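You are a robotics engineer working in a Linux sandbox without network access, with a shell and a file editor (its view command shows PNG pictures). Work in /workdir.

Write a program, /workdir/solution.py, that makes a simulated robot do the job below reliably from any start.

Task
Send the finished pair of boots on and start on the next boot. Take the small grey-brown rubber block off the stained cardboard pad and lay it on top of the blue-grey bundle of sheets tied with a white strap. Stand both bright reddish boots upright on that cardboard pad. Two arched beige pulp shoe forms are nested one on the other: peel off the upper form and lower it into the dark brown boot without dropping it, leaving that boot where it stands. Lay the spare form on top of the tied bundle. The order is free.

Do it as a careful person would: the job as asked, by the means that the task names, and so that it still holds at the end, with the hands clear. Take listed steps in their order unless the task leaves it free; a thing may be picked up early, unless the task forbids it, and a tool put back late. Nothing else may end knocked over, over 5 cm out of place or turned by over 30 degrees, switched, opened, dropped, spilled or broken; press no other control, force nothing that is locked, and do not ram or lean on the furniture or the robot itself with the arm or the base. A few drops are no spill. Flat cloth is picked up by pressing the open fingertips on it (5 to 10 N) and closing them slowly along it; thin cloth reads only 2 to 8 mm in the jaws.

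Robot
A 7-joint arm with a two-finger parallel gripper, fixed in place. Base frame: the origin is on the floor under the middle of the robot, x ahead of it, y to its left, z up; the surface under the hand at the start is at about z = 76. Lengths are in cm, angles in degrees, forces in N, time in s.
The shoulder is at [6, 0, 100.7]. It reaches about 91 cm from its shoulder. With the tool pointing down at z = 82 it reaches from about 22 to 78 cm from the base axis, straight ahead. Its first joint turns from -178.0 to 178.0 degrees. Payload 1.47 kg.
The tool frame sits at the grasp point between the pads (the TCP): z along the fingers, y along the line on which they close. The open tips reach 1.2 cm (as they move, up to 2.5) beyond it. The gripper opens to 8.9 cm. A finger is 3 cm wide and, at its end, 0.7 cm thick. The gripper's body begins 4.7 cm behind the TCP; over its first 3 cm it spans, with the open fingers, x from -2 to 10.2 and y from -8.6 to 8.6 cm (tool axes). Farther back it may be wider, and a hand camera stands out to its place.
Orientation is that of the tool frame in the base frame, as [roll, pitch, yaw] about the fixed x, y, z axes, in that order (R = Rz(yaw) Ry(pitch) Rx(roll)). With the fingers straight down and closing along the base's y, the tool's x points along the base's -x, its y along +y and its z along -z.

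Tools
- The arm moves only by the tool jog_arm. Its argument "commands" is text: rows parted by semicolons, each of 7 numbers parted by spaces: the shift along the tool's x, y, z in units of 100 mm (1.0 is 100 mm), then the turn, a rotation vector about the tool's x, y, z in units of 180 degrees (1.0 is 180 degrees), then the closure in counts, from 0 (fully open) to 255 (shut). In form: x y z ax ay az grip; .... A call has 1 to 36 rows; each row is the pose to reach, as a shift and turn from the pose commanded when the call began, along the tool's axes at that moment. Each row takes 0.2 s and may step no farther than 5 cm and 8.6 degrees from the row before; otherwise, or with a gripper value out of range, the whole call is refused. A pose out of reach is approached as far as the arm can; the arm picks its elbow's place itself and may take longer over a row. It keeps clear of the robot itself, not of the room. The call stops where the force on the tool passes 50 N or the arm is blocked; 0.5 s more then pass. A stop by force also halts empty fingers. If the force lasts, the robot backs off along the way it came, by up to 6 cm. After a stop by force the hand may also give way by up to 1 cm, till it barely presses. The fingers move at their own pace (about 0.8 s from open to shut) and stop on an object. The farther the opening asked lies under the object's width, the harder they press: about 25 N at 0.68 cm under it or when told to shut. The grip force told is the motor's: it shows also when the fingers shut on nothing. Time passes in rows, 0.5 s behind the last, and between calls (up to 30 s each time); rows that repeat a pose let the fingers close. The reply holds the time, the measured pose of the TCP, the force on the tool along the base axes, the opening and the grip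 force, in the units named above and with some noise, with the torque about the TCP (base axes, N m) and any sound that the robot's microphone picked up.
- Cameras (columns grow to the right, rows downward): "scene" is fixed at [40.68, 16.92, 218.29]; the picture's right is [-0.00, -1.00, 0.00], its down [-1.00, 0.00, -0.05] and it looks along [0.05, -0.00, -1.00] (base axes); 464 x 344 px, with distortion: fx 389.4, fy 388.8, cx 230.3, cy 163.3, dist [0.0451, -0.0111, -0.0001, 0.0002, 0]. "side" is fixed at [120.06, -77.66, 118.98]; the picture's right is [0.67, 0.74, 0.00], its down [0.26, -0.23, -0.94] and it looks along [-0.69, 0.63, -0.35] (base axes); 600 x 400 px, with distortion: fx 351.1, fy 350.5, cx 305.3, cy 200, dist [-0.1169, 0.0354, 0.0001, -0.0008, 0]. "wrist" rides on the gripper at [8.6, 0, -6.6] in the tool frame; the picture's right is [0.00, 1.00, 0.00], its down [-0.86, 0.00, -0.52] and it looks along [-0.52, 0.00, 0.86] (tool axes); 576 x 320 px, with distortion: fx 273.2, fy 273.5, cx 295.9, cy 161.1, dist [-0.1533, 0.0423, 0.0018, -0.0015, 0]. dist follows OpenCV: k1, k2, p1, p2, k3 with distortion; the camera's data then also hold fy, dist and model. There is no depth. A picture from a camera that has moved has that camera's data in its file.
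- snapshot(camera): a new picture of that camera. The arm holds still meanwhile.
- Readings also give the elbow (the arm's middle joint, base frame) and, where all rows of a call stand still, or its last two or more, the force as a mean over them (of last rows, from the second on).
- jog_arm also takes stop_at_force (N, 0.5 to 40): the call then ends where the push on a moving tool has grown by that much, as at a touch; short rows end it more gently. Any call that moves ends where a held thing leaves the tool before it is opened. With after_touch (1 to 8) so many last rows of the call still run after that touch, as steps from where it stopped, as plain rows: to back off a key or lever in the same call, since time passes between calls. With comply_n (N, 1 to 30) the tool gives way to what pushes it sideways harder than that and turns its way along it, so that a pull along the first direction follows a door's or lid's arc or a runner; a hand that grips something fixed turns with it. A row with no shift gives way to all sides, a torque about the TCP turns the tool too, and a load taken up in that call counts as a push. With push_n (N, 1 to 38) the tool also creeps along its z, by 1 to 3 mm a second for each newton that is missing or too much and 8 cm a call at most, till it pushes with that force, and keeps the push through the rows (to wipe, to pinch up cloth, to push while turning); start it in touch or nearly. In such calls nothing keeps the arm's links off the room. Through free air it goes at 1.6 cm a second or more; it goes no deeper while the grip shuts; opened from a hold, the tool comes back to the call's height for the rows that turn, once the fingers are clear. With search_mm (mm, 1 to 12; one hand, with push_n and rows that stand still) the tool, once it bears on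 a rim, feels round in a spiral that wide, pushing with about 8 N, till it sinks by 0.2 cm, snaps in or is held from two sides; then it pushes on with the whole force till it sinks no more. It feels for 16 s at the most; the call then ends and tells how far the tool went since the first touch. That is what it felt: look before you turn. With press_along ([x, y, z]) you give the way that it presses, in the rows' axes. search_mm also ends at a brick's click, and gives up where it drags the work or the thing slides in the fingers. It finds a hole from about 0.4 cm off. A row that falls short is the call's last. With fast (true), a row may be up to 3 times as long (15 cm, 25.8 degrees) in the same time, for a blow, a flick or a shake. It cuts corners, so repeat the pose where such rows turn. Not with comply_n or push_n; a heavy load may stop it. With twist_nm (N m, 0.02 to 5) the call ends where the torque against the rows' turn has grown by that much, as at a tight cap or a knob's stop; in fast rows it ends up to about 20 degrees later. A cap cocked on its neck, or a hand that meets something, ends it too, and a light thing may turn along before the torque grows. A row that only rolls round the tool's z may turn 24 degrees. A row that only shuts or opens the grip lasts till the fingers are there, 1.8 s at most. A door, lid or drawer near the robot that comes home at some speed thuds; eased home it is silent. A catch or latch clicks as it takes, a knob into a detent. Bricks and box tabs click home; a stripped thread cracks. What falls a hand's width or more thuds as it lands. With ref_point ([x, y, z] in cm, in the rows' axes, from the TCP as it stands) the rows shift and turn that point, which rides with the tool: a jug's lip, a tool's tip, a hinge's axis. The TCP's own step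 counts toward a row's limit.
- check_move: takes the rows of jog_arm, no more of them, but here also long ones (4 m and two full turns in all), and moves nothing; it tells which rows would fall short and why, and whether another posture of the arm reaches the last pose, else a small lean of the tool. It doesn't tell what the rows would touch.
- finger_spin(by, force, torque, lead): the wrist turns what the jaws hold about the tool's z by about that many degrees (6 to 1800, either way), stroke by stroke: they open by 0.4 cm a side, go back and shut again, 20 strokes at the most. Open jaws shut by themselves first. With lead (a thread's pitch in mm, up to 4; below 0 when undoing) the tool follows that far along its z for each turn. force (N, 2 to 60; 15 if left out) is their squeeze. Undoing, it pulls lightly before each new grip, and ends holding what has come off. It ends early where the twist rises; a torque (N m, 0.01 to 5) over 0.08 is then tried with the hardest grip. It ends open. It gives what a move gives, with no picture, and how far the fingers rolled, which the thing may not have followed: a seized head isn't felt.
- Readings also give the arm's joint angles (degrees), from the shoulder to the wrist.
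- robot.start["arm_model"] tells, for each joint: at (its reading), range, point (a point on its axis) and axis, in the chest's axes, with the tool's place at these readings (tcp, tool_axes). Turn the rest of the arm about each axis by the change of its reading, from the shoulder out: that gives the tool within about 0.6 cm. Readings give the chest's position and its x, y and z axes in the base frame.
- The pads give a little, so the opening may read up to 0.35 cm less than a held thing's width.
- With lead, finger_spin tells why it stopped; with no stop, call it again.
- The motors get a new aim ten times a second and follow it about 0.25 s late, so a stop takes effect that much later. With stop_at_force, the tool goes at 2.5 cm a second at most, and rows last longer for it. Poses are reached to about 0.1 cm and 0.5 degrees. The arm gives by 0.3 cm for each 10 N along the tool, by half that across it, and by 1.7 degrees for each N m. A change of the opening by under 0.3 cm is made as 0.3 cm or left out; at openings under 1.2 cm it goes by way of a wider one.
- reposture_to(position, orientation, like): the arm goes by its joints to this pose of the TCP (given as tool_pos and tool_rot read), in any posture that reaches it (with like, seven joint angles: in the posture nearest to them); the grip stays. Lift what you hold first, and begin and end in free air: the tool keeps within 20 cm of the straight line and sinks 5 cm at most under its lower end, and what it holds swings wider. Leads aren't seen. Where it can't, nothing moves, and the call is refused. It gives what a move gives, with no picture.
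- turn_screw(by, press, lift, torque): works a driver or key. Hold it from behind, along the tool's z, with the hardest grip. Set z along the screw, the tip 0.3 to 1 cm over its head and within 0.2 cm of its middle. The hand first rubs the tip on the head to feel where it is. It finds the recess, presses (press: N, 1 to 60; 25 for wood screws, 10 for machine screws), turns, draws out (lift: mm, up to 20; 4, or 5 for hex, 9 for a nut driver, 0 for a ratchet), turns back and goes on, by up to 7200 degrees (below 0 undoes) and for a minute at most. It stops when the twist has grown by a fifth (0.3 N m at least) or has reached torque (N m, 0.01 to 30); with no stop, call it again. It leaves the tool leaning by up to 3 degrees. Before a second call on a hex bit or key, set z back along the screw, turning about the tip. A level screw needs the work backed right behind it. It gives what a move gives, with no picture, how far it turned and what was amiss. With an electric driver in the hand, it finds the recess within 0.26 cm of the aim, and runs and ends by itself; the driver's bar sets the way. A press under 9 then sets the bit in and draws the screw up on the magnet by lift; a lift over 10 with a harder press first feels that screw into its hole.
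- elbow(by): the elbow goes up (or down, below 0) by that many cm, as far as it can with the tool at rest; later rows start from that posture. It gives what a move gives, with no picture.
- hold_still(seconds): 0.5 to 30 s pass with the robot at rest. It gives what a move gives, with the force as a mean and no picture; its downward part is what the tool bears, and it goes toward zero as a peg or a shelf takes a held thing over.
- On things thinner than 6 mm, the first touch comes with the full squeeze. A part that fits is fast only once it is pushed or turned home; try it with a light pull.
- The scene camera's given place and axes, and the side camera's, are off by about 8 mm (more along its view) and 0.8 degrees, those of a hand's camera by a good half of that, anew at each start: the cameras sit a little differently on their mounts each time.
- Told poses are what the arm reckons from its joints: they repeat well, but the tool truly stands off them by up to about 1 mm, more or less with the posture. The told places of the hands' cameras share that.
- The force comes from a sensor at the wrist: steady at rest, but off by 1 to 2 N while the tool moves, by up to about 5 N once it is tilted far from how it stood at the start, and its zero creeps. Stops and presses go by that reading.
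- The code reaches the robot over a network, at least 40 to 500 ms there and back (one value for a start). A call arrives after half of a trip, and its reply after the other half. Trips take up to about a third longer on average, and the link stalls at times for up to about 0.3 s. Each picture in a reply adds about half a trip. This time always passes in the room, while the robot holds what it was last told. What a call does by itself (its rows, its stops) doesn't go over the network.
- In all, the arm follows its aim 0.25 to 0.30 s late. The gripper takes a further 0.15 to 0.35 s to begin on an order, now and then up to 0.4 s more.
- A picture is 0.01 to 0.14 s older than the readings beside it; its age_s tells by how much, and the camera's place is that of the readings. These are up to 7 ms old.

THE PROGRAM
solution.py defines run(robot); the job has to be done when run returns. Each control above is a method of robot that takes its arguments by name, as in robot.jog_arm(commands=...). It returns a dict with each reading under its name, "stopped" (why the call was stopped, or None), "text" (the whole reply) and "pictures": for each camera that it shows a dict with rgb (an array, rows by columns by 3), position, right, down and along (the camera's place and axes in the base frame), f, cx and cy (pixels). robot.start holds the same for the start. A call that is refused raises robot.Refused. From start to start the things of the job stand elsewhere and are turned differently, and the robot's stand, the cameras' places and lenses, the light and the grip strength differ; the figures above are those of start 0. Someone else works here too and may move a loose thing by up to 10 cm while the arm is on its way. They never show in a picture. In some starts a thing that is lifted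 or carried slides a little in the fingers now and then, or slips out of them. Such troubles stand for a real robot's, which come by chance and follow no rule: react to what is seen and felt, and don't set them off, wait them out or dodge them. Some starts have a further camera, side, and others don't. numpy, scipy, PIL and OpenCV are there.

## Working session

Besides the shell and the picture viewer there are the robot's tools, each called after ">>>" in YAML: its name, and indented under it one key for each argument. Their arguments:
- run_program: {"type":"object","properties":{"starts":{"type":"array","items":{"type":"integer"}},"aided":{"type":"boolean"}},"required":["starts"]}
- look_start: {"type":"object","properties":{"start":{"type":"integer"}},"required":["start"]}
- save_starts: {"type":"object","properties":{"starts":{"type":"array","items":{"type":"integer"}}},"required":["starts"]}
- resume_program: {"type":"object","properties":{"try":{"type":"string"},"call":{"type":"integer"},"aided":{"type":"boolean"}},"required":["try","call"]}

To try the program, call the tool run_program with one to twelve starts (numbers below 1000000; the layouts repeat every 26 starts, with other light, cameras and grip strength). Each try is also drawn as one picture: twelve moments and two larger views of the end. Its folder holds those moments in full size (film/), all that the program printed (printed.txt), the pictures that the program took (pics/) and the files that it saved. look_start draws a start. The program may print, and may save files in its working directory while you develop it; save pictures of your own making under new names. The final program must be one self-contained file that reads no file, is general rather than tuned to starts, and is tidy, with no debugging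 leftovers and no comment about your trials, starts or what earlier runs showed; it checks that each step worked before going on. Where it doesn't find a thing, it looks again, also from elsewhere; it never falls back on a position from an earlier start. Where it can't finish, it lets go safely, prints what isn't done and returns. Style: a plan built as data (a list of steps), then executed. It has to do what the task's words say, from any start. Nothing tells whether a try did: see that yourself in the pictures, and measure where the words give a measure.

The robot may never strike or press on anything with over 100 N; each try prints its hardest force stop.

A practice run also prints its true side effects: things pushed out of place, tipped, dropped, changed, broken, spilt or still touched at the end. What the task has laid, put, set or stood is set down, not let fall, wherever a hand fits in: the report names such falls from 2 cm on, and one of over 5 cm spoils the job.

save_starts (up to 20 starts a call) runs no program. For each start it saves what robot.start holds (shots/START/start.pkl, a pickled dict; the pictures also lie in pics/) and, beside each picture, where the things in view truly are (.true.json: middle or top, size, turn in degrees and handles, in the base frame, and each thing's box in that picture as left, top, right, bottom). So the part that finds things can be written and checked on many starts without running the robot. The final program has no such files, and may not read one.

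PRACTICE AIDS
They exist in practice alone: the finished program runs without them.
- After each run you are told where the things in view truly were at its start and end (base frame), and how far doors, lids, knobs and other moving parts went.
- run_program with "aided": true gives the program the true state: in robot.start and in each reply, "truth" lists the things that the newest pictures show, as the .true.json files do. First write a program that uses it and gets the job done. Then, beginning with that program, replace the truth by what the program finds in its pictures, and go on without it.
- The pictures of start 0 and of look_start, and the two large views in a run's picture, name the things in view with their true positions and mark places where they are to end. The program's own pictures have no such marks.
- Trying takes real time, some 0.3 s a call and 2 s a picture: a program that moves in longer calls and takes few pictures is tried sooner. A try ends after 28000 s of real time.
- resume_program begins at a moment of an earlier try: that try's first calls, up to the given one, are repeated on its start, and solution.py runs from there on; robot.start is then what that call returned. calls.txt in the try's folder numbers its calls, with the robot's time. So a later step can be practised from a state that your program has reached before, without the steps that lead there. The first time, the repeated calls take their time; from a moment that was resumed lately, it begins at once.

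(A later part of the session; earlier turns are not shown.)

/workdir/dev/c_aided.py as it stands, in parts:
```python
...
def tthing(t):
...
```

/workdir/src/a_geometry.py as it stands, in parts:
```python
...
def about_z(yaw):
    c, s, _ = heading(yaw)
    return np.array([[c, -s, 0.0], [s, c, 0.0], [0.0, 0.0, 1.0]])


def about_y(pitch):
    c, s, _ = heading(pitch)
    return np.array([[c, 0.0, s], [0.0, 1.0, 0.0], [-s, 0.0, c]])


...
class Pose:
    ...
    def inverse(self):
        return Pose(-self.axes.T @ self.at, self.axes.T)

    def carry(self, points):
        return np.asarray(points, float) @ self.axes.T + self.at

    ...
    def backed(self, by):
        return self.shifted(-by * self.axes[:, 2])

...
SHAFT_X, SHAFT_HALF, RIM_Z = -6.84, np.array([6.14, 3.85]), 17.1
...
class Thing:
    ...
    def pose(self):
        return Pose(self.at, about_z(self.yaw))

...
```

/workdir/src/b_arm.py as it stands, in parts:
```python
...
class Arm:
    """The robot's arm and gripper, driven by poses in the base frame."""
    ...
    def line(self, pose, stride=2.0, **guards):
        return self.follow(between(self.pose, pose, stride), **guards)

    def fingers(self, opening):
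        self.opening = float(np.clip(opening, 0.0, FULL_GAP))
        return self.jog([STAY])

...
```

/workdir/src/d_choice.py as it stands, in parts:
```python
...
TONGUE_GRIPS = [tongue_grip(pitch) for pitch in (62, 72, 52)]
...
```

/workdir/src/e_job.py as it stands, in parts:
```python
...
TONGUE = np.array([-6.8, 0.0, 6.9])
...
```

```bash
cd /workdir; cat src/d_choice.py src/e_job.py
```

```text
# ---------------------------------------------------------------- choosing grips and places

PAIR = ("first boot", "second boot")
STANDOFF = 9.0
HOVER = 3.0
LEAST_ROOM = 1.0
MOST_OVERHANG = 2.4


class Blocked(Setback):
    """A step cannot be done as things stand; another one may clear the way."""


@dataclass(frozen=True, eq=False)
class Grip:
    """A way to hold a thing; the poses are those of the tool in the thing's frame."""
    pose: Pose
    standoff: Pose
    opening: float
    holding_gaps: tuple
    cost: float
    gentle: bool = False


def fingertips_at(point, yaw, pitch, overreach):
    return Pose(np.array(point, float), pitched(yaw, pitch)).backed(overreach)


def block_grip(yaw, pitch, short):
    tips = UP * (0.4 + 1.5 * np.cos(np.radians(pitch))) - short * heading(yaw)
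    cost = (90 - pitch) / 100 + short / 4
    if yaw % 180:
        pose = fingertips_at(tips, yaw, pitch, 1.6)
        return Grip(pose, pose.backed(STANDOFF), FULL_GAP, (7.1, 8.2), cost + 0.3)
    pose = fingertips_at(tips, yaw, pitch, 2.2)
    return Grip(pose, pose.backed(STANDOFF), 8.0, (4.5, 5.6), cost)


def shaft_grip(side, yaw, pitch):
    """A pinch of a side wall of the shaft, leaning toward the toe or the heel for reach."""
    lean = np.cos(np.radians(pitch))
    tips = np.array([SHAFT_X, side * 3.75, 13.1 + 1.4 * lean]) + 3.2 * lean * heading(yaw)
    pose = fingertips_at(tips, yaw, pitch, 2.45)
    return Grip(pose, pose.raised(STANDOFF), 3.0, (0.15, 1.4), 1.5 * lean ** 2)


def tongue_grip(pitch):
    """A grip high on the tongue, where it misses the form underneath."""
    pose = fingertips_at((-6.8, 0, 6.9), 0, pitch, 2.1)
    return Grip(pose, pose.backed(STANDOFF), 7.2, (4.5, 5.6), abs(pitch - 62) / 50, gentle=True)


def arch_grip(yaw, pitch):
    pose = fingertips_at((-1.0, 0, 2.4), yaw, pitch, 2.1)
    return Grip(pose, pose.backed(STANDOFF + 2), FULL_GAP, (4.8, 6.8), (90 - pitch) / 25, gentle=True)


BLOCK_GRIPS = [block_grip(*way) for way in product((0, 90, 180, 270), range(90, 25, -5), (0.0, 0.8))]
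SHAFT_GRIPS = [shaft_grip(*way) for way in product((-1, 1), (0, 180), (90, 80, 72, 64, 56))]
TONGUE_GRIPS = [tongue_grip(pitch) for pitch in (62, 72, 52)]
ARCH_GRIPS = [arch_grip(*way) for way in product((0, 180), (90, 75))]


def apart_from(world, *names):
    return [thing for name, thing in world.items() if name not in names]


def rests_on(thing, support):
    return support.margin(thing.points) > (-MOST_OVERHANG - 0.8 if thing.kind == "boot" else 1.0)


def usable(grips, thing, others):
    """The grips that the arm can get to, the cheapest first; tight ones cost more."""
    obstacles = Obstacles(others)
    rooms = [min(obstacles.room(thing.pose @ grip.pose, grip.opening),
                 obstacles.room(thing.pose @ grip.standoff, FULL_GAP)) for grip in grips]
    return sorted((replace(grip, cost=grip.cost + max(2.5 - room, 0))
                   for grip, room in zip(grips, rooms) if room > LEAST_ROOM), key=lambda grip: grip.cost)


def flat(points):
    """Points seen from above, as complex numbers."""
    return points[..., 0] + 1j * points[..., 1]


class Places:
    """All the ways in which a kind of thing can be stood on the pad or the bundle."""

    def __init__(self, kind, support):
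        self.kind, self.support = kind, support
        spacing, self.enough = (1.0, 1.5) if kind == "boot" else (2.0, 7.0)
        self.outline = flat(cv2.convexHull(SHAPES[kind][:, :2].astype(np.float32))[:, 0])
        local = grid(np.arange(-18, 18.1, spacing), np.arange(-6, 6.1, spacing), np.arange(0, 360, 7.5 * spacing))
        edge = flat(local)[:, None] + np.exp(1j * np.radians(local[:, 2:])) * self.outline
        margins = np.minimum(support.half[0] - np.abs(edge.real), support.half[1] - np.abs(edge.imag)).min(1)
        fits = margins > (-MOST_OVERHANG if kind == "boot" else 2.5)
        self.margins, self.yaws = margins[fits], support.yaw + local[fits, 2]
        self.middles = flat(support.pose.carry(local[fits] * [1, 1, 0]))
        self.turns = np.exp(1j * np.radians(self.yaws))

    def thing(self, i):
        return Thing(self.kind, self.middles[i].real, self.middles[i].imag, self.support.z, self.yaws[i])

    def spread(self, points):
        return self.middles[:, None] + self.turns[:, None] * points

    def gaps_to(self, points):
        edge = self.spread(np.r_[self.outline, self.outline / 2])
        distances = cKDTree(points[:, :2]).query(np.dstack([edge.real, edge.imag]), distance_upper_bound=8.0)[0]
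        return distances.min(1).clip(max=8.0)

    def costs_of(self, grip):
        """What it costs to hold the thing by this grip at each place; inf out of reach."""
        tool, along = self.spread(flat(grip.pose.at))[:, 0], self.turns * flat(grip.pose.axes[:, 2])
        level = np.ones(len(tool))
        span = stretch(np.column_stack([tool.real, tool.imag, level * (self.support.z + grip.pose.at[2] + HOVER)]),
                       np.column_stack([along.real, along.imag, level * grip.pose.axes[2, 2]]))
        twist = np.abs(np.angle(self.turns * flat(grip.pose.axes[:, 0]) / (tool - flat(SHOULDER)), deg=True))
        return np.where((span < LONGEST_STRETCH - 1.5) & (twist < 110), grip.cost + twist / 150, np.inf)

    def worth(self, thing, grips):
        costs = np.min([self.costs_of(grip) for grip in grips], 0)
        return self.margins.clip(max=self.enough) - costs - (np.abs(self.middles - flat(thing.at)) / 50) ** 2 / self.enough

    def left_to_partner(self, partner_worth):
        """For each place of one boot, the worth of the best place that remains for the other."""
        others = np.flatnonzero(np.isfinite(partner_worth))
        others = others[::len(others) // 800 + 1]
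        spine, radii = self.spread(np.array([-9.0, -4.5, 0.0, 4.5, 8.7])), (4.2, 4.4, 4.9, 5.2, 4.7)
        gaps = np.full((len(spine), len(others)), np.inf)
        for i, j in product(range(len(radii)), repeat=2):
            gaps = np.minimum(gaps, np.abs(spine[:, i, None] - spine[others, j]) - radii[i] - radii[j])
        return np.where(gaps > 1.5, partner_worth[others] + 0.6 * gaps.clip(max=3.0), -20.0).max(1, initial=-20.0)


def lane_to_block(world):
    """Points that fill the space which the hand will need to fetch the block."""
    block = world["block"]
    points = [block.points]
    for grip in usable(BLOCK_GRIPS, block, apart_from(world, "block", *PAIR))[:1]:
        balls = np.vstack([arm_balls(block.pose @ pose, FULL_GAP) for pose in (grip.pose, grip.standoff)])
        points += [balls[:, :3] + share * (balls[:, 3:] + 0.5) * heading(yaw)
                   for yaw, share in product(range(0, 360, 30), (0.5, 1))]
    return np.vstack(points)


def choose_move(world, name, support_name, grips):
    """The grip and the place that put a thing well inside the support's edge, clear of the rest."""
    thing, support = world[name], world[support_name]
    grips = usable(grips, thing, apart_from(world, name))
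    if not grips:
        raise Blocked(f"the hand cannot get at the {name}")
    places = Places(thing.kind, support)
    gaps = places.gaps_to(np.vstack([other.points for other in apart_from(world, name, support_name, "pad")]))
    scores = places.worth(thing, grips) + 0.6 * gaps.clip(max=places.enough + 1.5)
    free = gaps > (LEAST_ROOM if name in PAIR else 4.0)
    if name in PAIR:
        off_lane = np.full(len(gaps), True)
        if support.margin(world["block"].at) > -5:
            off_lane = places.gaps_to(lane_to_block(world)) > LEAST_ROOM
        free &= off_lane
        partner = world[PAIR[1 - PAIR.index(name)]]
        if not rests_on(partner, support):
            worth = places.worth(partner, usable(SHAFT_GRIPS, partner, apart_from(world, *PAIR)) or grips)
            block_goes_next = bool(usable(BLOCK_GRIPS, world["block"], apart_from(world, "block", name)))
            scores += places.left_to_partner(np.where(off_lane | block_goes_next, worth, -np.inf))

    obstacles = Obstacles(apart_from(world, name, support_name))
    costs = np.array([places.costs_of(grip) for grip in grips])
    for i in [i for i in np.argsort(-scores) if free[i] and np.isfinite(scores[i])][:300]:
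        place = places.thing(i)
        for grip in [grips[k] for k in np.argsort(costs[:, i]) if np.isfinite(costs[k, i])]:
            if all(obstacles.room(place.pose @ pose, grip.opening) > LEAST_ROOM
                   for pose in (grip.pose, grip.pose.raised(HOVER), grip.standoff)):
                return grip, place
    raise Blocked(f"there is no place for the {name} on the {support_name}")


# ---------------------------------------------------------------- handling

SURVEY_BEARINGS = (-88, -44, 0, 44, 88)
TONGUE = np.array([-6.8, 0.0, 6.9])
# The tongue's x and z in the boot's frame and the form's toe-down pitch, from above the shaft to the insole.
WAY_INTO_BOOT = [(-10.5, 36.0, 52), (-7.6, 31.0, 60), (-4.8, 26.5, 66), (-2.9, 23.0, 68), (-3.1, 21.4, 65),
                 (-3.6, 20.4, 60), (-4.3, 19.6, 54), (-5.0, 18.8, 47), (-5.6, 18.0, 41), (-6.1, 17.1, 35),
                 (-6.4, 16.2, 30), (-6.5, 15.3, 26)]


class Job:
    """The arm, what is known of the things, and the moves that all steps share."""

    def __init__(self, robot):
        self.arm = Arm(robot)
        self.eyes = Eyes(robot)
        self.world = {}
        self.held = None
        self.grip = None

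    def obstacles(self):
        return Obstacles(apart_from(self.world, self.held))

    def travel(self, pose):
        load, wanted_room = None, 6.0
        if self.held:
            load, wanted_room = self.grip.pose.inverse().carry(SHAPES[self.world[self.held].kind]), 4.5
        gap = self.arm.gap if self.held else self.arm.opening
        self.expect_free(self.arm.cruise(route(self.arm.pose, pose, self.obstacles(), gap, load, wanted_room)))

    def expect_free(self, stopped):
        """Check that a move ran to its end, with what was held still in the fingers."""
        if self.held and not self.has_hold():
            name, self.held = self.held, None
            raise Setback(f"the {name} is no longer in the fingers")
        if stopped:
            raise Setback(f"the arm was stopped: {stopped}")

    def has_hold(self):
        narrowest, widest = self.grip.holding_gaps
        return narrowest < self.arm.gap < widest and self.arm.squeeze > 2.5

    def survey(self):
        views = []
        self.arm.opening = FULL_GAP
        for yaw in sorted(SURVEY_BEARINGS, reverse=bool(bearing(self.arm.pose.at) > 0)):
            pose = Pose(SHOULDER + 40 * heading(yaw) + 27 * UP, pitched(yaw, 47))
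            if self.world and not views:
                self.travel(pose)
            else:
                self.arm.square_up(pose)
            views.append(self.eyes.view(self.arm, "survey"))
        self.world = find_things(views, self.world)

    def look_at(self, name, distance):
        """Look down on a thing, as steeply as the arm can, and note where it is."""
        target, obstacles = self.world[name].at, self.obstacles()
        poses = []
        for pitch in (62, 54, 46, 38, 72, 82):
            axes = pitched(bearing(target), pitch)
            poses.append(Pose(target - axes @ CAMERA.carry([0, -0.1 * distance, distance]), axes))
        self.travel(max(poses, key=lambda pose: min(obstacles.room(pose.backed(2), FULL_GAP), 4)))
        self.refresh(name)

    def refresh(self, name):
        view = self.eyes.view(self.arm, name)
        found = find_again(view, name, self.world, self.held)
        if found is None:
            raise Setback(f"the {name} is not where it was")
        self.world[name] = found

    def pick(self, name, choose):
        """Take hold of a thing; choose() gives the grip and the place, anew whenever it has moved."""
        arm = self.arm
        grip, place = choose()
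        for _ in range(3):
            self.travel(self.world[name].pose @ grip.standoff)
            self.refresh(name)
            grip, place = choose()
            if len(between(arm.pose, self.world[name].pose @ grip.standoff, 2.5, 12.0)) == 1:
                break
        else:
            self.travel(self.world[name].pose @ grip.standoff)
        standoff, pose = self.world[name].pose @ grip.standoff, self.world[name].pose @ grip.pose
        arm.fingers(grip.opening)
        arm.line(blend(standoff, pose)(0.35))
        self.expect_free(arm.line(pose, 0.5, stop_at_force=8))
        if grip.gentle:
            arm.close_gently(*grip.holding_gaps[::-1])
        else:
            arm.fingers(0)
        self.held, self.grip = name, grip
        self.expect_free(None)
        self.expect_free(arm.line(pose.raised(HOVER), 0.6))
        return place

    def set_down(self, place):
        arm, pose = self.arm, place.pose @ self.grip.pose
        self.travel(pose.raised(HOVER))
        arm.follow(between(arm.pose, pose.raised(0.8), 0.5) + between(pose.raised(0.8), pose.raised(-0.4), 0.12),
                   stop_at_force=7 if place.kind == "boot" else 3)
        self.expect_free(None)
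        self.let_go(place, self.grip.opening)

    def let_go(self, place, opening):
        arm, name = self.arm, self.held
        arm.fingers(opening)
        self.world[name], self.held = place, None
        self.expect_free(arm.line(arm.pose @ self.grip.pose.inverse() @ self.grip.standoff, 1.2))
        arm.fingers(FULL_GAP)

    def recover(self):
        """After a setback, put back what is held and get the hand clear."""
        if self.held:
            self.set_down(self.world[self.held])
        else:
            self.arm.fingers(max(self.arm.gap + 1.0, 3.0))
            self.arm.line(self.arm.pose.raised(STANDOFF), stop_at_force=10)
            self.arm.fingers(FULL_GAP)


def put_on(job, step):
    if step.target == "pad":
        job.look_at("pad", 44)
    place = job.pick(step.thing, lambda: choose_move(job.world, step.thing, step.target, step.grips))
    job.set_down(place)
    job.refresh(step.thing)


def way_into(boot, grip):
    """The tool poses that thread a form toe first down the shaft."""
    tongue = Pose(-TONGUE, np.eye(3))
    return [boot.pose @ Pose(np.array([x, 0.0, z]), about_y(pitch)) @ tongue @ grip.pose for x, z, pitch in WAY_INTO_BOOT]


def put_into(job, step):
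    arm = job.arm

    def choose():
        obstacles = Obstacles(apart_from(job.world, step.thing, step.target, "spare form"))
        for grip in usable(step.grips, job.world[step.thing], apart_from(job.world, step.thing, "spare form")):
            if all(obstacles.room(pose, 5.5) > LEAST_ROOM for pose in way_into(job.world[step.target], grip)):
                return grip, None
        raise Blocked(f"the arm cannot bring the {step.thing} into the {step.target}")

    job.look_at(step.target, 40)
    job.look_at(step.thing, 28)
    job.pick(step.thing, choose)
    job.expect_free(arm.line(arm.pose.raised(8), 1.0))
    job.refresh("spare form")
    job.travel(way_into(job.world[step.target], job.grip)[0])
    job.refresh(step.target)
    way = way_into(job.world[step.target], job.grip)
    arm.line(way[0])
    job.expect_free(arm.follow(through(way, 0.5, 2.5), stop_at_force=4))
    boot = job.world[step.target]
    job.let_go(Thing("form", *boot.pose.carry([-3.5, 0, 2.5]), boot.yaw), arm.gap + 0.4)
    job.refresh(step.target)


def lies_on(job, step):
    return rests_on(job.world[step.thing], job.world[step.target])


def sits_in(job, step):
    return np.linalg.norm(job.world[step.thing].at - job.world[step.target].at) < 7


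# ---------------------------------------------------------------- the plan

@dataclass(frozen=True)
class Step:
    words: str
    thing: str
    target: str
    grips: list
    act: callable
    check: callable


PLAN = [
    Step("lay the rubber block on the bundle", "block", "bundle", BLOCK_GRIPS, put_on, lies_on),
    Step("stand one reddish boot on the pad", "first boot", "pad", SHAFT_GRIPS, put_on, lies_on),
    Step("stand the other reddish boot on the pad", "second boot", "pad", SHAFT_GRIPS, put_on, lies_on),
    Step("lower the upper form into the dark boot", "upper form", "dark boot", TONGUE_GRIPS, put_into, sits_in),
    Step("lay the spare form on the bundle", "spare form", "bundle", ARCH_GRIPS, put_on, lies_on),
]


def run(robot):
    job = Job(robot)
    job.survey()
    for _ in range(8):
        for step in [step for step in PLAN if not step.check(job, step)]:
            try:
                step.act(job, step)
                break
            except Blocked as reason:
                print(f"Putting off '{step.words}': {reason}.")
            except Setback as reason:
                print(f"Setback in '{step.words}': {reason}.")
                job.recover()
                job.survey()
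                break
    for name, distance in (("bundle", 40), ("dark boot", 38), ("pad", 48)):
        job.look_at(name, distance)
```

```bash
cd /workdir; cat dev/c_aided.py dev/z_rec.py dev/e14h.py; cat start0/pics/000_scene.json; cat shots/0/pics/*scene*.true.json | head -150
```

```text
import pickle
SHOTS=[]
def tthing(t):
    c=t.get('centre') or t.get('top'); n=t['name']
    if 'block' in n: return Thing('block',c[0],c[1],c[2]-1.1,t['yaw'])
    if 'pad' in n: return Thing('pad',c[0],c[1],75.9,t['yaw'])
    if 'bundle' in n: return Thing('bundle',c[0],c[1],81.5,t['yaw'])
    if 'boot' in n:
        o=np.array(c)+heading(t['yaw']+90)*(0.14 if 'left' in n else -0.14)
        return Thing('boot',o[0],o[1],t['foot_top_z'][0],t['yaw'])
    if 'pulp' in n: return Thing('form',c[0],c[1],c[2]-4.9,t['yaw'])
class Eyes:
    def __init__(s,robot): s.robot=robot
    def view(s,arm,tag):
        r=s.robot.snapshot(camera='wrist')
        SHOTS.append(dict(tag=tag,pic=r['pictures']['wrist'],p=arm.pose.at,R=arm.pose.axes,gap=arm.gap,truth=r['truth']))
        return r['truth']
def find_things(views,old):
    T={}; F=[]
    for v in views:
        for t in v: T[t['name']]=t
        f=[t for t in v if 'pulp' in t['name']]
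        for t in f:
            if all(np.linalg.norm(np.array(t['centre'])-g['centre'])>0.2 for g in F): F.append(t)
    W={}
    for n,t in T.items():
        k='block' if 'block' in n else 'pad' if 'pad' in n else 'bundle' if 'bundle' in n else 'dark boot' if 'dark' in n else 'first boot' if 'right boot' in n else 'second boot' if 'left boot' in n else None
        if k: W[k]=tthing(t)
    a,b=sorted([W[k] for k in PAIR],key=lambda t:abs(bearing(t.at)-bearing(W['block'].at))); W['first boot'],W['second boot']=a,b
    F.sort(key=lambda t:-t['centre'][2])
    if not old or len(F)<2:
        W['upper form']=tthing(F[0]); W['spare form']=replace(W['upper form'],z=76.0)
    else:
        F.sort(key=lambda t:-np.linalg.norm(tthing(t).at-old['spare form'].at)); W['upper form'],W['spare form']=tthing(F[0]),tthing(F[-1])
    return W
def find_again(view,name,world,held):
    o=world[name]
    c=[tthing(t) for t in view if tthing(t) and tthing(t).kind==o.kind and t.get('tilt',0)<20]
    c=[t for t in c if np.linalg.norm(t.at-o.at)<12]
    if not c: return None
    t=min(c,key=lambda t:np.linalg.norm(t.at-o.at))
    if np.linalg.norm(t.at-o.at)>0.7: print('!MOVED',name,(t.at-o.at).round(1),round(wrap(t.yaw-o.yaw)))
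    return t

class Rec:
    def __init__(s,r): s.r=r; s.start=r.start; s.Refused=r.Refused; s.n=0; s.log=open('log.txt','w')
    def __getattr__(s,k):
        def f(**kw):
            import sys
            r=getattr(s.r,k)(**kw); s.n+=1
            fr=sys._getframe(1); st=[]
            while fr and len(st)<6 and fr.f_code.co_name!='run': st.append(fr.f_code.co_name); fr=fr.f_back
            st='<'.join(x for x in st if x not in('jog','follow'))
            if 'tool_pos' in r: print(s.n,st,'t',r['time_s'],r['tool_pos'],'F',r['contact_force'],'T',r['wrist_torque'],'gap',r['finger_gap'],r['gripper_force'],'q',np.round(r['joint angles']).astype(int).tolist(),r.get('stopped') or '',r.get('sound') or r.get('sounds') or '',file=s.log)
            else: print(s.n,st,file=s.log)
            if r.get('stopped') and 'set_down' not in st: print('!STOP',s.n,st,r['stopped'])
            if 'truth' in r: print('      ',' | '.join('%s %s y%d t%d'%(t['name'][:11],t['centre'],t['yaw'],t['tilt']) for t in r['truth'] if 'tilt' in t),file=s.log)
            s.log.flush()
            return r
        return f
_run=run
def run(robot):
    try: _run(Rec(robot))
    finally: pickle.dump(SHOTS,open('myshots.pkl','wb'))
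def run(robot):
    a=Arm(robot); last=[robot.start]; on=a.note
    def note(r): last[0]=r; return on(r)
    a.note=note; a.opening=4.96
    def tr(n): return [t for t in last[0]['truth'] if n in t['name']]
    r=robot.snapshot(camera='side'); last[0]={**last[0],**r}
    boot=tthing(tr('dark')[0])
    def st(tag):
        b=tr('dark')[0]; f=max(tr('pulp'),key=lambda t:t['centre'][2]); I=boot.pose.inverse()
        print(tag,'tip',I.carry(a.pose.backed(-2.1).at).round(1),'F',(I.axes@a.force).round(1),'form',I.carry(f['centre']).round(1),f['yaw']-b['yaw'],f['tilt'],'boot',I.carry(b['centre']).round(1)[:2],b['yaw'],b['tilt'],'STOP' if last[0]['stopped'] else '')
    g=TONGUE_GRIPS[0]
    WAY_INTO_BOOT[5:]=[(-3.7, 20.4, 60), (-4.6, 19.6, 53), (-5.7, 18.9, 45), (-6.8, 18.2, 37), (-6.8, 17.1, 33),(-6.8, 16.2, 29), (-6.8, 15.3, 25)]
{"position": [40.68, 16.92, 218.29], "right": [-0.0035, -1.0, 0.0], "down": [-0.9988, 0.0035, -0.0478], "along": [0.0478, -0.0002, -0.9989], "f": 389.4, "cx": 230.3, "cy": 163.3, "fy": 388.8, "dist": [0.0451, -0.0111, -0.0001, 0.0002, 0], "model": "radial", "age_s": 0.042}{"time_s": 0.0, "things": [{"name": "crepe rubber block", "centre": [77.9, -29.9, 77.0], "size": [7.8, 5.2, 2.2], "yaw": 78.0, "tilt": 0, "foot_top_z": [75.9, 78.1], "box": [350, 83, 374, 101]}, {"name": "tied sheet bundle", "top": [38.3, 59.0, 81.5], "size": [40.0, 28.0], "yaw": 107.0}, {"name": "reddish right boot", "centre": [38.4, -26.3, 85.8], "size": [26.9, 10.3, 19.7], "yaw": -23.0, "tilt": 0, "foot_top_z": [76.0, 95.7], "box": [343, 164, 378, 222]}, {"name": "stained cardboard pad", "centre": [75.5, -17.1, 75.7], "size": [45.0, 22.5, 0.4], "yaw": 78.0, "tilt": 0, "foot_top_z": [75.5, 75.9], "box": [261, 57, 393, 141]}, {"name": "reddish left boot", "centre": [40.5, -16.9, 85.9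], "size": [26.9, 10.3, 19.7], "yaw": -16.0, "tilt": 0, "foot_top_z": [76.0, 95.7], "box": [314, 158, 349, 219]}, {"name": "pulp shoe form", "centre": [35.7, -41.1, 81.3], "size": [15.5, 6.9, 10.0], "yaw": 10.0, "tilt": 3, "foot_top_z": [75.8, 86.7], "box": [385, 186, 417, 234]}, {"name": "dark right boot", "centre": [38.4, 16.5, 85.8], "size": [26.9, 10.3, 19.7], "yaw": 43.0, "tilt": 0, "foot_top_z": [76.0, 95.7], "box": [204, 169, 266, 233]}, {"name": "pulp shoe form", "centre": [35.7, -41.1, 80.9], "size": [15.5, 6.9, 10.0], "yaw": 10.0, "tilt": 3, "foot_top_z": [75.4, 86.3]}]}
```

View /workdir/start0/pics/000_side.png

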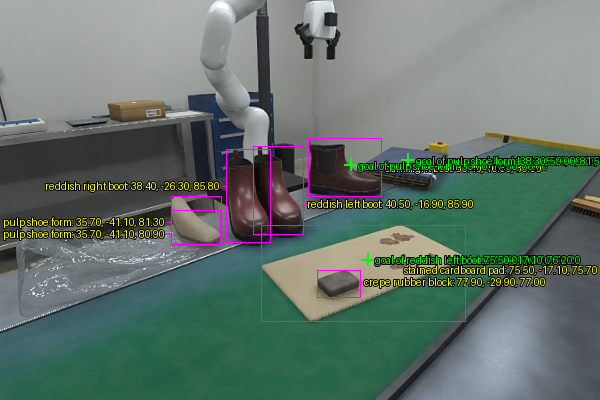

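View /workdir/start0/pics/000_scene.png

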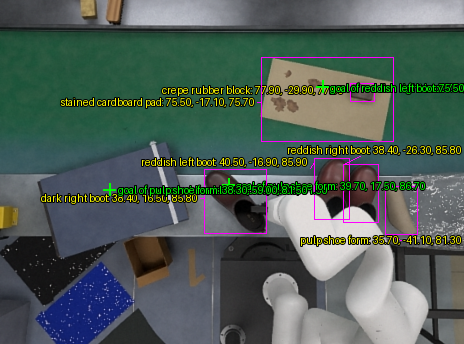

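```bash
cd /workdir; cat dev/e14.py; cat runs/025_start0/printed.txt; cat runs/024_start0/printed.txt; cat runs/023_start0/printed.txt; ls runs/025_start0 runs/025_start0/*/ | head -60
```

```text
def run(robot):
    a=Arm(robot); last=[robot.start]; on=a.note
    def note(r): last[0]=r; return on(r)
    a.note=note; a.opening=4.96
    def tr(n): return [t for t in last[0]['truth'] if n in t['name']]
    r=robot.snapshot(camera='side'); last[0]={**last[0],**r}
    boot=tthing(tr('dark')[0])
    def st(tag):
        b=tr('dark')[0]; f=max(tr('pulp'),key=lambda t:t['centre'][2]); I=boot.pose.inverse()
        print(tag,'tip',I.carry(a.pose.backed(-2.1).at).round(1),'F',(I.axes@a.force).round(1),'form',I.carry(f['centre']).round(1),f['yaw']-b['yaw'],f['tilt'],'boot',I.carry(b['centre']).round(1)[:2],b['yaw'],b['tilt'],'STOP' if last[0]['stopped'] else '')
    g=TONGUE_GRIPS[0]
    WAY_INTO_BOOT[5:]=[(-3.7, 20.4, 60), (-4.6, 19.6, 53), (-5.7, 18.9, 45), (-6.8, 18.2, 37), (-6.8, 17.1, 33),(-6.8, 16.2, 29), (-6.8, 15.3, 25)]
    def P(x,z,th): return boot.pose@Pose(np.array([x,0,z]),about_y(th))@Pose(np.array([0,0,-4.9]),np.eye(3))@g.pose
    def now():
        f=max(tr('pulp'),key=lambda t:t['centre'][2]); c=boot.pose.inverse().carry(f['centre']); b=tr('dark')[0]
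        return c[0],c[2],f['tilt']+3
    def probe(p,tag):
        s=a.follow(between(a.pose,p,.12,1),stop_at_force=1.5); n=now()
        print(tag,'%.1f %.1f %d'%n,'corner',(np.array([n[0],0,n[1]])+about_y(n[2])@[-3.3,0,-4.9]).round(1)[::2],(boot.pose.axes.T@a.force).round(1),'touch' if s else 'free'); return n
    way=way_into(boot,g); a.line(way[0]); a.follow(through(way[:5],1,4))
    for th,z0 in ((65,14.4),(50,13.4),(38,13.6),(26,14.0)):
        a.follow(between(a.pose,P(-2.2,z0,th),.3,2))
        x1=probe(P(0.5,z0,th),'front')[0]; x0=probe(P(-6,z0,th),'back ')[0]
        for x in (x0+.6,(x0+x1)/2,x1-.6):
            a.line(P(x,z0,th),.4); probe(P(x,z0-3.5,th),'  down'); a.line(P(x,z0,th),.4)
        a.line(P(-2.2,z0,th),.4)
    st('end')
front -1.6 14.2 80 corner [-7.  16.6] [-0.3 -0.3  0.3] free
back  -2.9 14.2 80 corner [-8.3 16.6] [ 0.2 -0.4  0.2] touch
  down -3.7 14.4 77 corner [-9.3 16.5] [ 0.4 -0.1  0. ] touch
  down -4.0 14.3 78 corner [-9.4 16.5] [-0.1 -0.3 -0.2] touch
  down -3.8 14.3 77 corner [-9.3 16.4] [ 0.6 -0.   0.1] touch
front -6.9 12.9 90 corner [-11.8  16.2] [ 1.  -0.2  0.5] touch
back  -7.0 12.9 89 corner [-12.   16.1] [-0.8 -0.6 -0.2] touch
  down -11.5 12.7 91 corner [-16.4  16.1] [-1.1 -0.  -1. ] touch
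  down -11.9 12.9 89 corner [-16.8  16.1] [ 0.3 -0.1  0.1] touch
  down -12.6 12.8 90 corner [-17.5  16.1] [-1.5  0.2 -1.4] touch
front -11.2 12.8 96 corner [-15.7  16.6] [-0.4 -0.1 -0.2] free
back  -11.1 12.8 95 corner [-15.7  16.5] [ 0.1  0.1 -0.2] touch
  down -13.4 16.6 48 corner [-19.3  15.8] [ 1.5 -0.  -0.5] touch
  down -14.1 16.6 48 corner [-19.9  15.8] [ 1.1 -0.4 -0.7] touch
  down -14.7 16.6 48 corner [-20.5  15.8] [ 1.  -0.2 -0.6] touch
front -14.7 16.5 48 corner [-20.6  15.7] [-0.2  0.2  0. ] free
back  -14.7 16.5 48 corner [-20.6  15.7] [0.1 0.1 0. ] free
  down -22.8 14.9 46 corner [-28.6  13.9] [-0.1 -0.  -0.2] touch
  down -22.1 9.8 75 corner [-27.7  11.7] [-0.3 -0.   0.1] free
  down -22.3 9.7 76 corner [-27.9  11.7] [-0.2  0.3  0. ] free
end tip [-7.4 -0.  18.7] F [-0.4  0.3  0.1] form [-22.6   5.9   9.6] -37.0 74 boot [-19.4   5.9] 76.0 26 
0 tip [-4.5 -0.1 25.9] F [ 0.  -0.4 -0.2] form [-3.7  0.  18.8] 0.0 64 boot [0.  0.1] 43.0 0 
1 tip [-4.2  0.  25.3] F [ 0.2 -0.2 -0.1] form [-3.4  0.  18.3] 0.0 63 boot [0.  0.1] 43.0 0 
2 tip [-3.8  0.1 24.7] F [ 0.1 -0.2 -0.1] form [-3.  -0.  17.6] 0.0 64 boot [0.  0.1] 43.0 0 
3 tip [-3.5 -0.  24.2] F [ 0.  -0.3 -0.2] form [-2.8 -0.  17.2] 0.0 64 boot [0.  0.1] 43.0 0 
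4 tip [-3.2 -0.  23.6] F [-0.2 -0.2  0. ] form [-2.5 -0.1 16.5] 0.0 65 boot [0.  0.1] 43.0 0 
5 tip [-2.9 -0.  23. ] F [ 0.2 -0.4 -0.2] form [-2.2 -0.  15.9] 0.0 65 boot [0.  0.1] 43.0 0 
6 tip [-3.1 -0.  22.2] F [ 0.2 -0.2  0. ] form [-2.3 -0.1 15.2] 0.0 64 boot [0.  0.1] 43.0 0 
7 tip [-3.   0.1 21.4] F [ 0.2 -0.4  0. ] form [-2.   0.1 14.4] 0.0 62 boot [0.  0.1] 43.0 0 
8 tip [-3.4 -0.  20.9] F [0.  0.  0.1] form [-2.  -0.  13.9] 0.0 59 boot [0.  0.1] 43.0 0 
9 tip [-3.7  0.  20.4] F [ 0.2 -0.2  0.2] form [-2.1  0.1 13.5] 0.0 57 boot [0.  0.1] 43.0 0 
10 tip [-4.1 -0.1 20. ] F [0.4 0.1 0. ] form [-2.1 -0.1 13.2] 0.0 54 boot [0.  0.1] 43.0 0 
11 tip [-4.7  0.  19.6] F [-0.3 -0.5 -0.5] form [-2.3  0.1 12.9] 0.0 50 boot [0.  0.1] 43.0 0 
12 tip [-5.1  0.  19.3] F [ 0.2 -0.1 -0.3] form [-2.2 -0.  12.8] 0.0 46 boot [0.  0.1] 43.0 0 
13 tip [-5.6 -0.  18.9] F [ 0.7 -0.1  1.6] form [-2.2 -0.  12.7] 0.0 42 boot [0.  0.1] 43.0 0 
14 tip [-6.2 -0.  18.8] F [1.1 0.6 4.9] form [-2.2 -0.  12.9] 0.0 36 boot [0.  0.1] 43.0 0 
15 tip [-6.7 -0.  18.3] F [ 1.2 -0.5  7.4] form [-2.2 -0.  12.9] 0.0 31 boot [0.  0.1] 43.0 0 
16 tip [-6.8 -0.1 17.8] F [ 2.3 -0.4  9. ] form [-2.2 -0.  12.7] 0.0 31 boot [0.  0.1] 43.0 0 
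17 tip [-6.7 -0.  17.1] F [ 2.2 -1.   9.9] form [-2.2 -0.  12.4] 0.0 32 boot [0.  0.1] 43.0 0 
18 tip [-6.8  0.  16.8] F [ 2.5 -0.3 11.7] form [-2.2 -0.  12.2] 0.0 32 boot [0.  0.1] 43.0 0 
19 tip [-6.7 -0.  16.6] F [-0.6  2.9 21.4] form [-2.2 -0.  12. ] 0.0 32 boot [0.  0.1] 43.0 0 
20 tip [-6.7 -0.  16.5] F [-3.7  2.9 34.3] form [-2.1 -0.1 12. ] 0.0 32 boot [0.  0.1] 43.0 0 
21 tip [-6.5 -0.  15.9] F [-4.6  4.8 41.9] form [-2.  -0.  11.3] 0.0 35 boot [0.  0.1] 43.0 0 
open tip [-6.5 -0.1 15.9] F [-0.3 -0.2 -0.2] form [-1.9  0.  11.3] 0.0 34 boot [0.1 0.1] 43.0 0 
5.87
out tip [-7.7  0.2 21.4] F [-0.1 -0.2 -4.6] form [-3.1  0.3 16.8] 1.0 34 boot [-1.3  0.4] 43.0 1 
--- 0 0 0
5 tip [-3.7 -0.  20.4] F [-0.2 -0.2  0.1] form [-2.1  0.1 13.5] 1.0 57 boot [0.  0.1] 43.0 0 
8 tip [-6.1 -0.  18.7] F [-0.4 -1.3 -0.4] form [-2.2 -0.  12.7] 0.0 37 boot [0.  0.1] 43.0 0 STOP
--- 0 0.25 0
5 tip [-2.9  0.3 22.9] F [-0.9  0.4 -1.6] form [-3.7  0.2 15.8] -3.0 76 boot [-0.3  0.1] 42.0 0 STOP
--- 0 -0.25 0
3 tip [-3.1 -0.2 23.8] F [1.2 1.  0.9] form [-4.5 -0.  16.7] 9.0 81 boot [-0.4  0.1] 43.0 0 STOP
--- 0 0.5 0
3 tip [-7.7  0.4 31.1] F [ 0.2 -0.6 -0.3] form [-7.2  0.7 23.9] 4.0 64 boot [-0.4  0.1] 43.0 0 STOP
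--- 0 -0.5 0
3 tip [-3.9 -0.4 25. ] F [1.  0.2 0.9] form [-4.9  0.  17.8] 12.0 77 boot [-0.4  0.1] 43.0 0 STOP
--- 0.8 0 0
5 tip [-2.8  0.1 20.6] F [ 2.7 -0.2  2.9] form [-3.   0.1 13.2] 4.0 70 boot [-0.4  0.1] 43.0 0 
8 tip [-3.8 -0.  19.5] F [-0.5 -0.8 -0.3] form [-5.2  0.1 12.2] 8.0 80 boot [-2.4  0.1] 43.0 0 STOP
--- -0.8 0 0
3 tip [-9.3 -0.  32.7] F [-0.1  0.1  0. ] form [-10.    0.2  25.4] 9.0 75 boot [-1.3  0.1] 43.0 0 STOP
--- 0 0 6
3 tip [-6.4 -0.  29.2] F [ 0.1 -0.5  0. ] form [-7.9  0.2 22.6] 31.0 79 boot [-1.3  0.1] 43.0 0 STOP
--- 0 0 0
5 tip [-3.3  0.  21.3] F [-1.1  0.5 -1.1] form [-6.   0.3 14.7] 77.0 89 boot [-2.4  0.9] 51.0 1 STOP
in tip [-6.3 -0.1 17.3] F [-0.3 -0.6 -0.6] form [-6.5  0.3 12.2] -118.0 92 boot [-2.7  1.2] 49.0 0 STOP
open tip [-6.3 -0.2 17.3] F [-0.3 -1.2  1.3] form [-6.5  0.5 12.1] -119.0 92 boot [-2.8  1.2] 48.0 0 
5.43
out tip [-6.6 -0.4 25.3] F [-0.4  0.3 -0.3] form [-6.4  0.4 12.1] -119.0 92 boot [-2.8  1.2] 48.0 0 
runs/025_start0:
calls.txt
film
film.png
pics
printed.txt
solution.py

runs/025_start0/film/:
00_170s.png
01_183s.png
02_193s.png
03_206s.png
04_218s.png
05_231s.png
06_231s.png
07_244s.png
08_258s.png
09_275s.png
10_295s.png
11_305s.png

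runs/025_start0/pics/:
118_side.json
118_side.png
```

```bash
cd /workdir; cat > dev/ins.py <<'EOF'
def run(robot):
    a=Arm(robot); last=[robot.start]; on=a.note
    def note(r): last[0]=r; return on(r)
    a.note=note; a.opening=4.96
    def tr(n): return [t for t in last[0]['truth'] if n in t['name']]
    r=robot.snapshot(camera='side'); last[0]={**last[0],**r}
    boot=tthing(tr('dark')[0])
    def st(tag):
        b=tr('dark')[0]; f=max(tr('pulp'),key=lambda t:t['centre'][2]); I=boot.pose.inverse()
        print(tag,'tip',I.carry(a.pose.backed(-2.1).at).round(1),'F',(I.axes@a.force).round(1),'g',a.gap,a.squeeze,'form',I.carry(f['centre']).round(1),f['yaw']-b['yaw'],f['tilt'],np.round(np.array(f['foot_top_z'])-76,1),'boot',I.carry(b['centre']).round(1)[:2],b['yaw'],b['tilt'],'STOP' if last[0]['stopped'] else '',last[0].get('sound') or '')
    g=TONGUE_GRIPS[0]
    def P(x,z,th,y=0,yaw=0): return boot.pose@Pose(np.array([SHAFT_X,y,0]),about_z(yaw))@Pose(np.array([x-SHAFT_X,0,z]),about_y(th))@Pose(-TONGUE,np.eye(3))@g.pose
EOF
cat > dev/mk.sh <<'EOF'
#!/bin/bash
cd /workdir; cat src/a_geometry.py src/b_arm.py dev/c_aided.py src/d_choice.py src/e_job.py dev/ins.py - > solution.py
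EOF
chmod +x dev/mk.sh; dev/mk.sh <<'EOF'
    a.line(P(-2.4,36,76)); st('top'); robot.snapshot(camera='wrist')
    for z in (32,30,28,26,24,23,22,21,20,19.5,19,18.6,18.2,17.8):
        a.line(P(-2.4,z,76),.4); st(z)
        if z in (30,24,19): robot.snapshot(camera='wrist')
        if a.force[2]>2: break
    a.fingers(6.5); st('open'); robot.snapshot(camera='wrist')
    a.line(a.pose.backed(6),1); st('out'); robot.snapshot(camera='wrist'); robot.snapshot(camera='side')
EOF
```

```text
(no output)
```

>>> resume_program:
  try: "022_start0"
  call: 91
  aided: true

```text
start 0: the program ran to its end; ended at 193 s after 18 calls; force stops 0; side effects: none; picture: runs/026_start0/film.png
truly, at the start (base frame, cm): crepe rubber block middle [77.9, -29.9, 77.0], turned 78.0 degrees; tied sheet bundle top [38.3, 59.0, 81.5], turned 107.0 degrees; reddish right boot middle [38.4, -26.3, 85.8], turned -23.0 degrees; stained cardboard pad middle [75.5, -17.1, 75.7], turned 78.0 degrees; reddish left boot middle [40.5, -16.9, 85.9], turned -16.0 degrees; pulp shoe form middle [35.7, -41.1, 81.3], turned 10.0 degrees; dark right boot middle [38.4, 16.5, 85.8], turned 43.0 degrees; pulp shoe form middle [35.7, -41.1, 80.9], turned 10.0 degrees
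truly, at the end (base frame, cm): crepe rubber block middle [38.8, 50.9, 82.6], turned 152.0 degrees; tied sheet bundle top [38.3, 59.0, 81.5], turned 107.0 degrees; reddish right boot middle [77.6, -7.7, 85.7], turned 38.0 degrees; stained cardboard pad middle [75.5, -17.1, 75.7], turned 78.0 degrees; reddish left boot middle [73.7, -26.2, 85.7], turned 38.0 degrees; pulp shoe form middle [36.4, 14.5, 90.0], turned 42.0 degrees; dark right boot middle [38.4, 16.5, 85.8], turned 43.0 degrees; pulp shoe form middle [35.7, -41.1, 80.9], turned 10.0 degrees
top tip [-2.4  0.  36.1] F [ 0.3 -0.1 -0.1] g 5.24 8.1 form [-2.8  0.  29. ] 0.0 73 [20.1 37.8] boot [0.  0.1] 43.0 0  
32 tip [-2.4  0.  31.9] F [ 0.2 -0.1 -0.2] g 5.24 8.3 form [-2.8 -0.  24.8] 0.0 73 [15.9 33.7] boot [0.  0.1] 43.0 0  
30 tip [-2.4  0.  30. ] F [ 0.2 -0.4 -0.1] g 5.24 8.4 form [-2.8 -0.  22.9] -1.0 73 [14.  31.8] boot [0.  0.1] 43.0 0  
28 tip [-2.4  0.  28. ] F [ 0.3 -0.4 -0.1] g 5.24 8.4 form [-2.8 -0.  20.9] -1.0 73 [12.  29.8] boot [0.  0.1] 43.0 0  
26 tip [-2.4 -0.  26. ] F [-0.1 -0.1  0. ] g 5.24 8.9 form [-2.7  0.  18.9] 0.0 73 [10.  27.8] boot [0.  0.1] 43.0 0  
24 tip [-2.3 -0.  24. ] F [ 0.2 -0.3  0. ] g 5.24 8.7 form [-2.7 -0.1 16.9] -1.0 73 [ 8.  25.8] boot [0.  0.1] 43.0 0  
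23 tip [-2.4  0.  23. ] F [ 0.1 -0.1  0. ] g 5.24 8.2 form [-2.8 -0.  15.9] -1.0 73 [ 7.  24.8] boot [0.  0.1] 43.0 0  
22 tip [-2.4  0.  22. ] F [ 0.  -1.   0.3] g 5.24 8.3 form [-2.8  0.  14.9] 1.0 73 [ 6.  23.8] boot [0.  0.1] 43.0 0  
21 tip [-2.3  0.  21.1] F [ 2.1 -0.4  2.8] g 5.24 8.4 form [-2.8  0.  14. ] -1.0 74 [ 5.2 22.8] boot [0.  0.1] 43.0 0  
open tip [-2.3  0.  21.1] F [-0.2 -0.5  0. ] g 6.55 0.0 form [-2.8  0.  14. ] -1.0 75 [ 5.2 22.8] boot [0.  0.1] 43.0 0  
out tip [ 2.   0.1 25. ] F [-0.1 -0.4 -0.1] g 6.55 0.0 form [-2.8  0.  14. ] -1.0 75 [ 5.2 22.8] boot [0.  0.1] 43.0 0
```

```bash
cd /workdir; ls runs/026_start0/pics; cat dev/mont.py; python -c "
import cv2,glob,numpy as np
f=sorted(glob.glob('runs/026_start0/pics/*wrist.png'))
im=[cv2.resize(cv2.imread(x),None,fx=1.3,fy=1.3,interpolation=cv2.INTER_CUBIC) for x in f]
im=[(255*(i/255.)**0.7).astype(np.uint8) for i in im]
cv2.imwrite('dev/m.png',np.vstack([np.hstack(im[i:i+2]) for i in (0,2,4)]))"
```

```text
118_side.json
118_side.png
120_wrist.json
120_wrist.png
123_wrist.json
123_wrist.png
128_wrist.json
128_wrist.png
134_wrist.json
134_wrist.png
136_wrist.json
136_wrist.png
137_side.json
137_side.png
import sys,glob
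from PIL import Image, ImageDraw
def mont(files,out,n=3,scale=1.0):
    ims=[Image.open(f) if isinstance(f,str) else Image.fromarray(f) for f in files]
    w=int(max(i.width for i in ims)*scale);h=int(max(i.height for i in ims)*scale)
    im=Image.new('RGB',(w*n,h*((len(ims)+n-1)//n)))
    for j,i in enumerate(ims):
        i=i.convert('RGB').resize((int(i.width*scale),int(i.height*scale)),Image.LANCZOS)
        if isinstance(files[j],str): ImageDraw.Draw(i).text((3,3),files[j].split('/')[-1],fill=(255,255,0))
        im.paste(i,((j%n)*w,(j//n)*h))
    im.save(out)
if __name__=='__main__':
    mont(sys.argv[4:],sys.argv[1],int(sys.argv[2]),float(sys.argv[3]))Traceback (most recent call last):
  File "<string>", line 6, in <module>
    cv2.imwrite('dev/m.png',np.vstack([np.hstack(im[i:i+2]) for i in (0,2,4)]))
                            ~~~~~~~~~^^^^^^^^^^^^^^^^^^^^^^^^^^^^^^^^^^^^^^^^^
    return _nx.concatenate(arrs, 0, dtype=dtype, casting=casting)
           ~~~~~~~~~~~~~~~^^^^^^^^^^^^^^^^^^^^^^^^^^^^^^^^^^^^^^^
ValueError: all the input array dimensions except for the concatenation axis must match exactly, but along dimension 1, the array at index 0 has size 1498 and the array at index 2 has size 749
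```

View /workdir/dev/m.png

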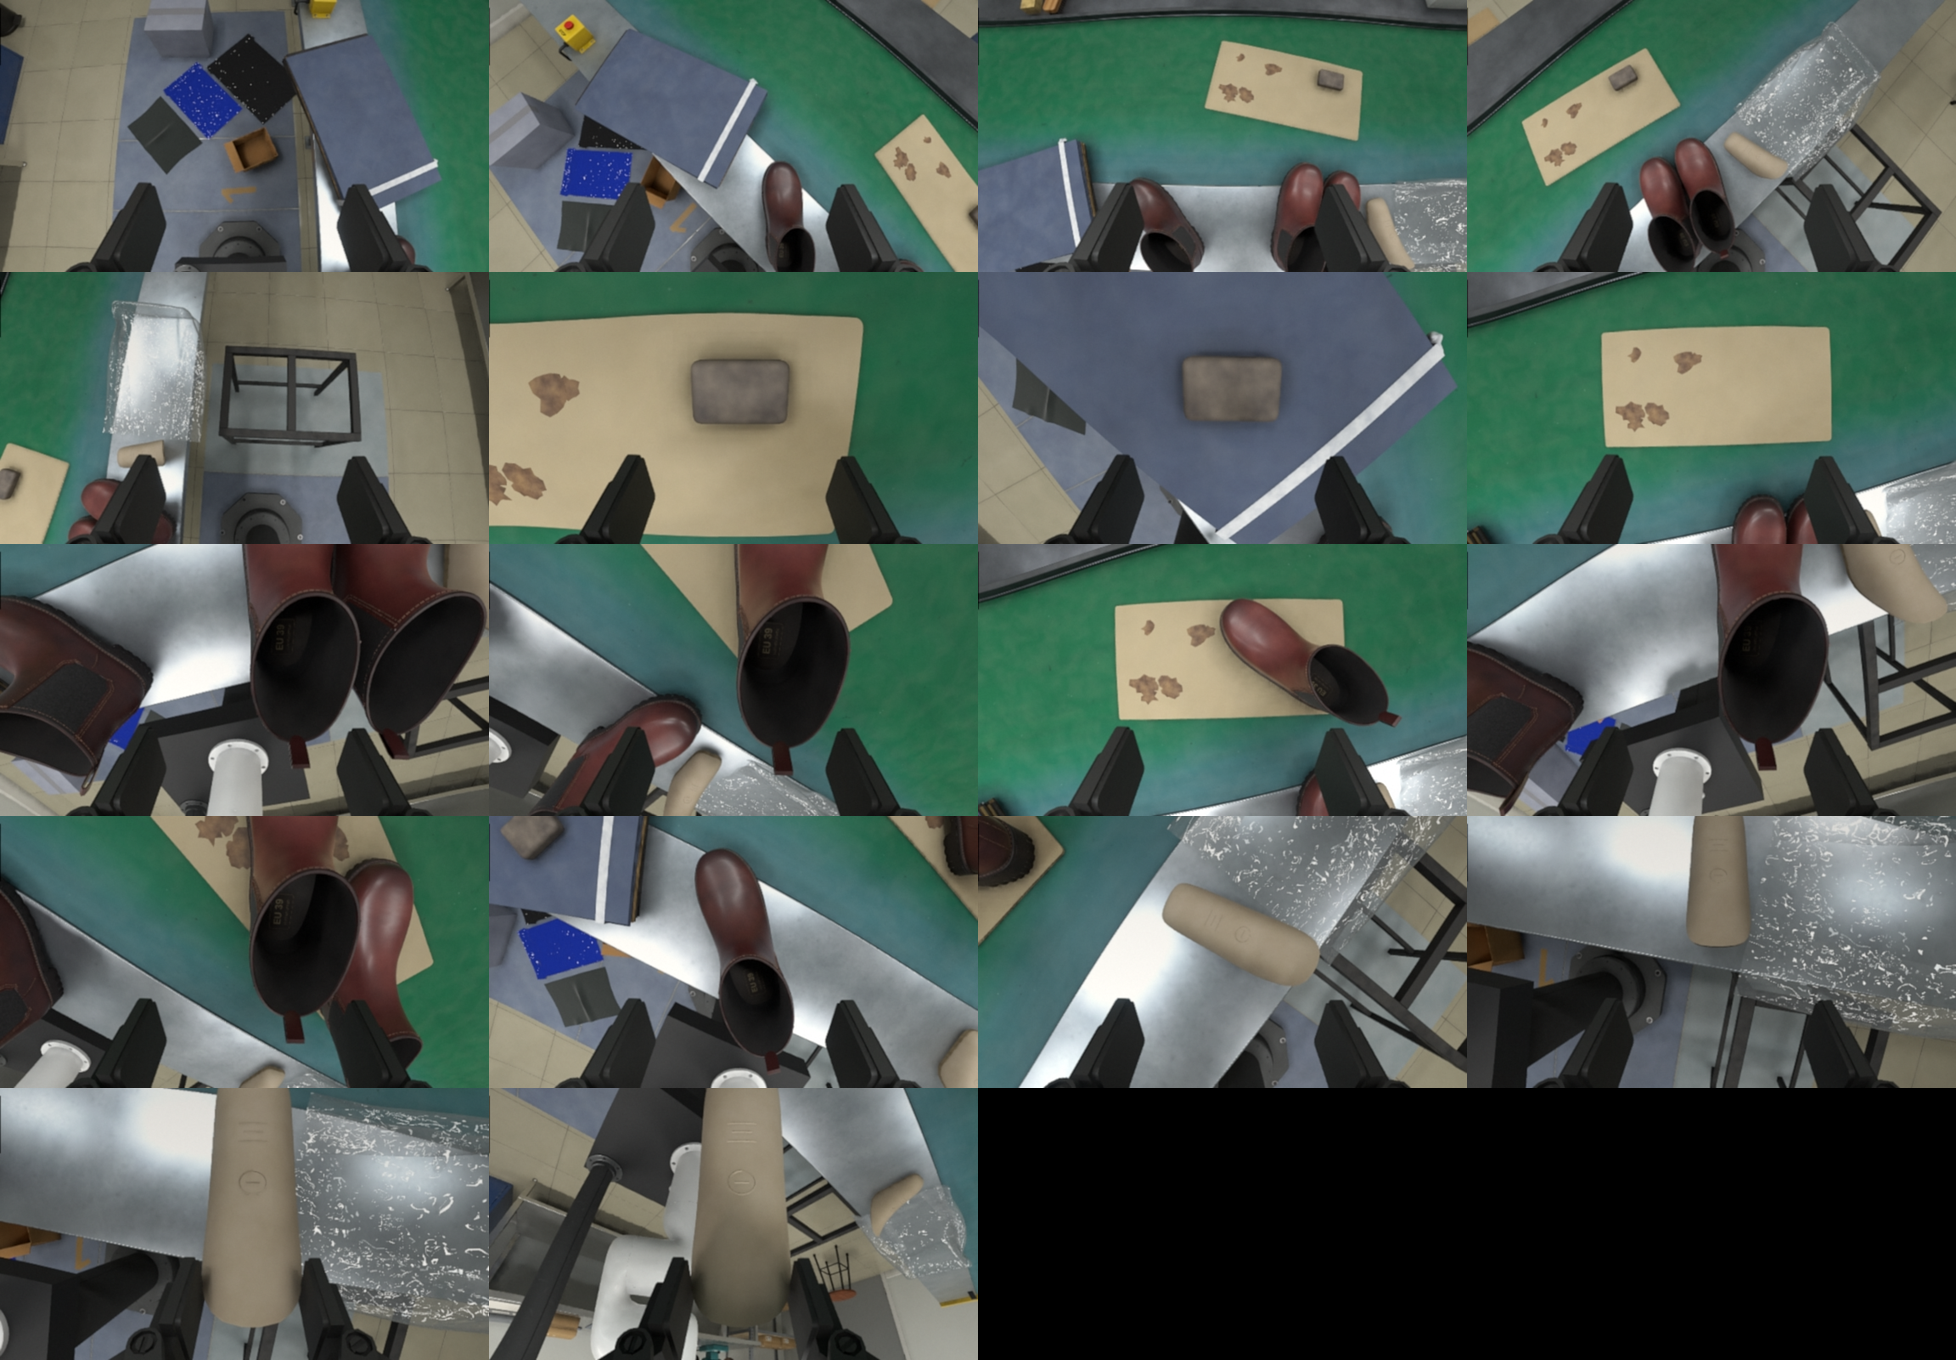

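```bash
cd /workdir; python -c "
import cv2,glob,numpy as np
f=sorted(glob.glob('runs/026_start0/pics/*wrist.png'))
im=[cv2.imread(x) for x in f]
s=cv2.imread('runs/026_start0/pics/137_side.png')[110:210,260:440]
im.append(cv2.resize(s,(576,320),interpolation=cv2.INTER_CUBIC))
im=[(255*(i/255.)**0.7).astype(np.uint8) for i in im]
cv2.imwrite('dev/m.png',np.vstack([np.hstack(im[i:i+2]) for i in (0,2,4)]))"
```

```text
(no output)
```

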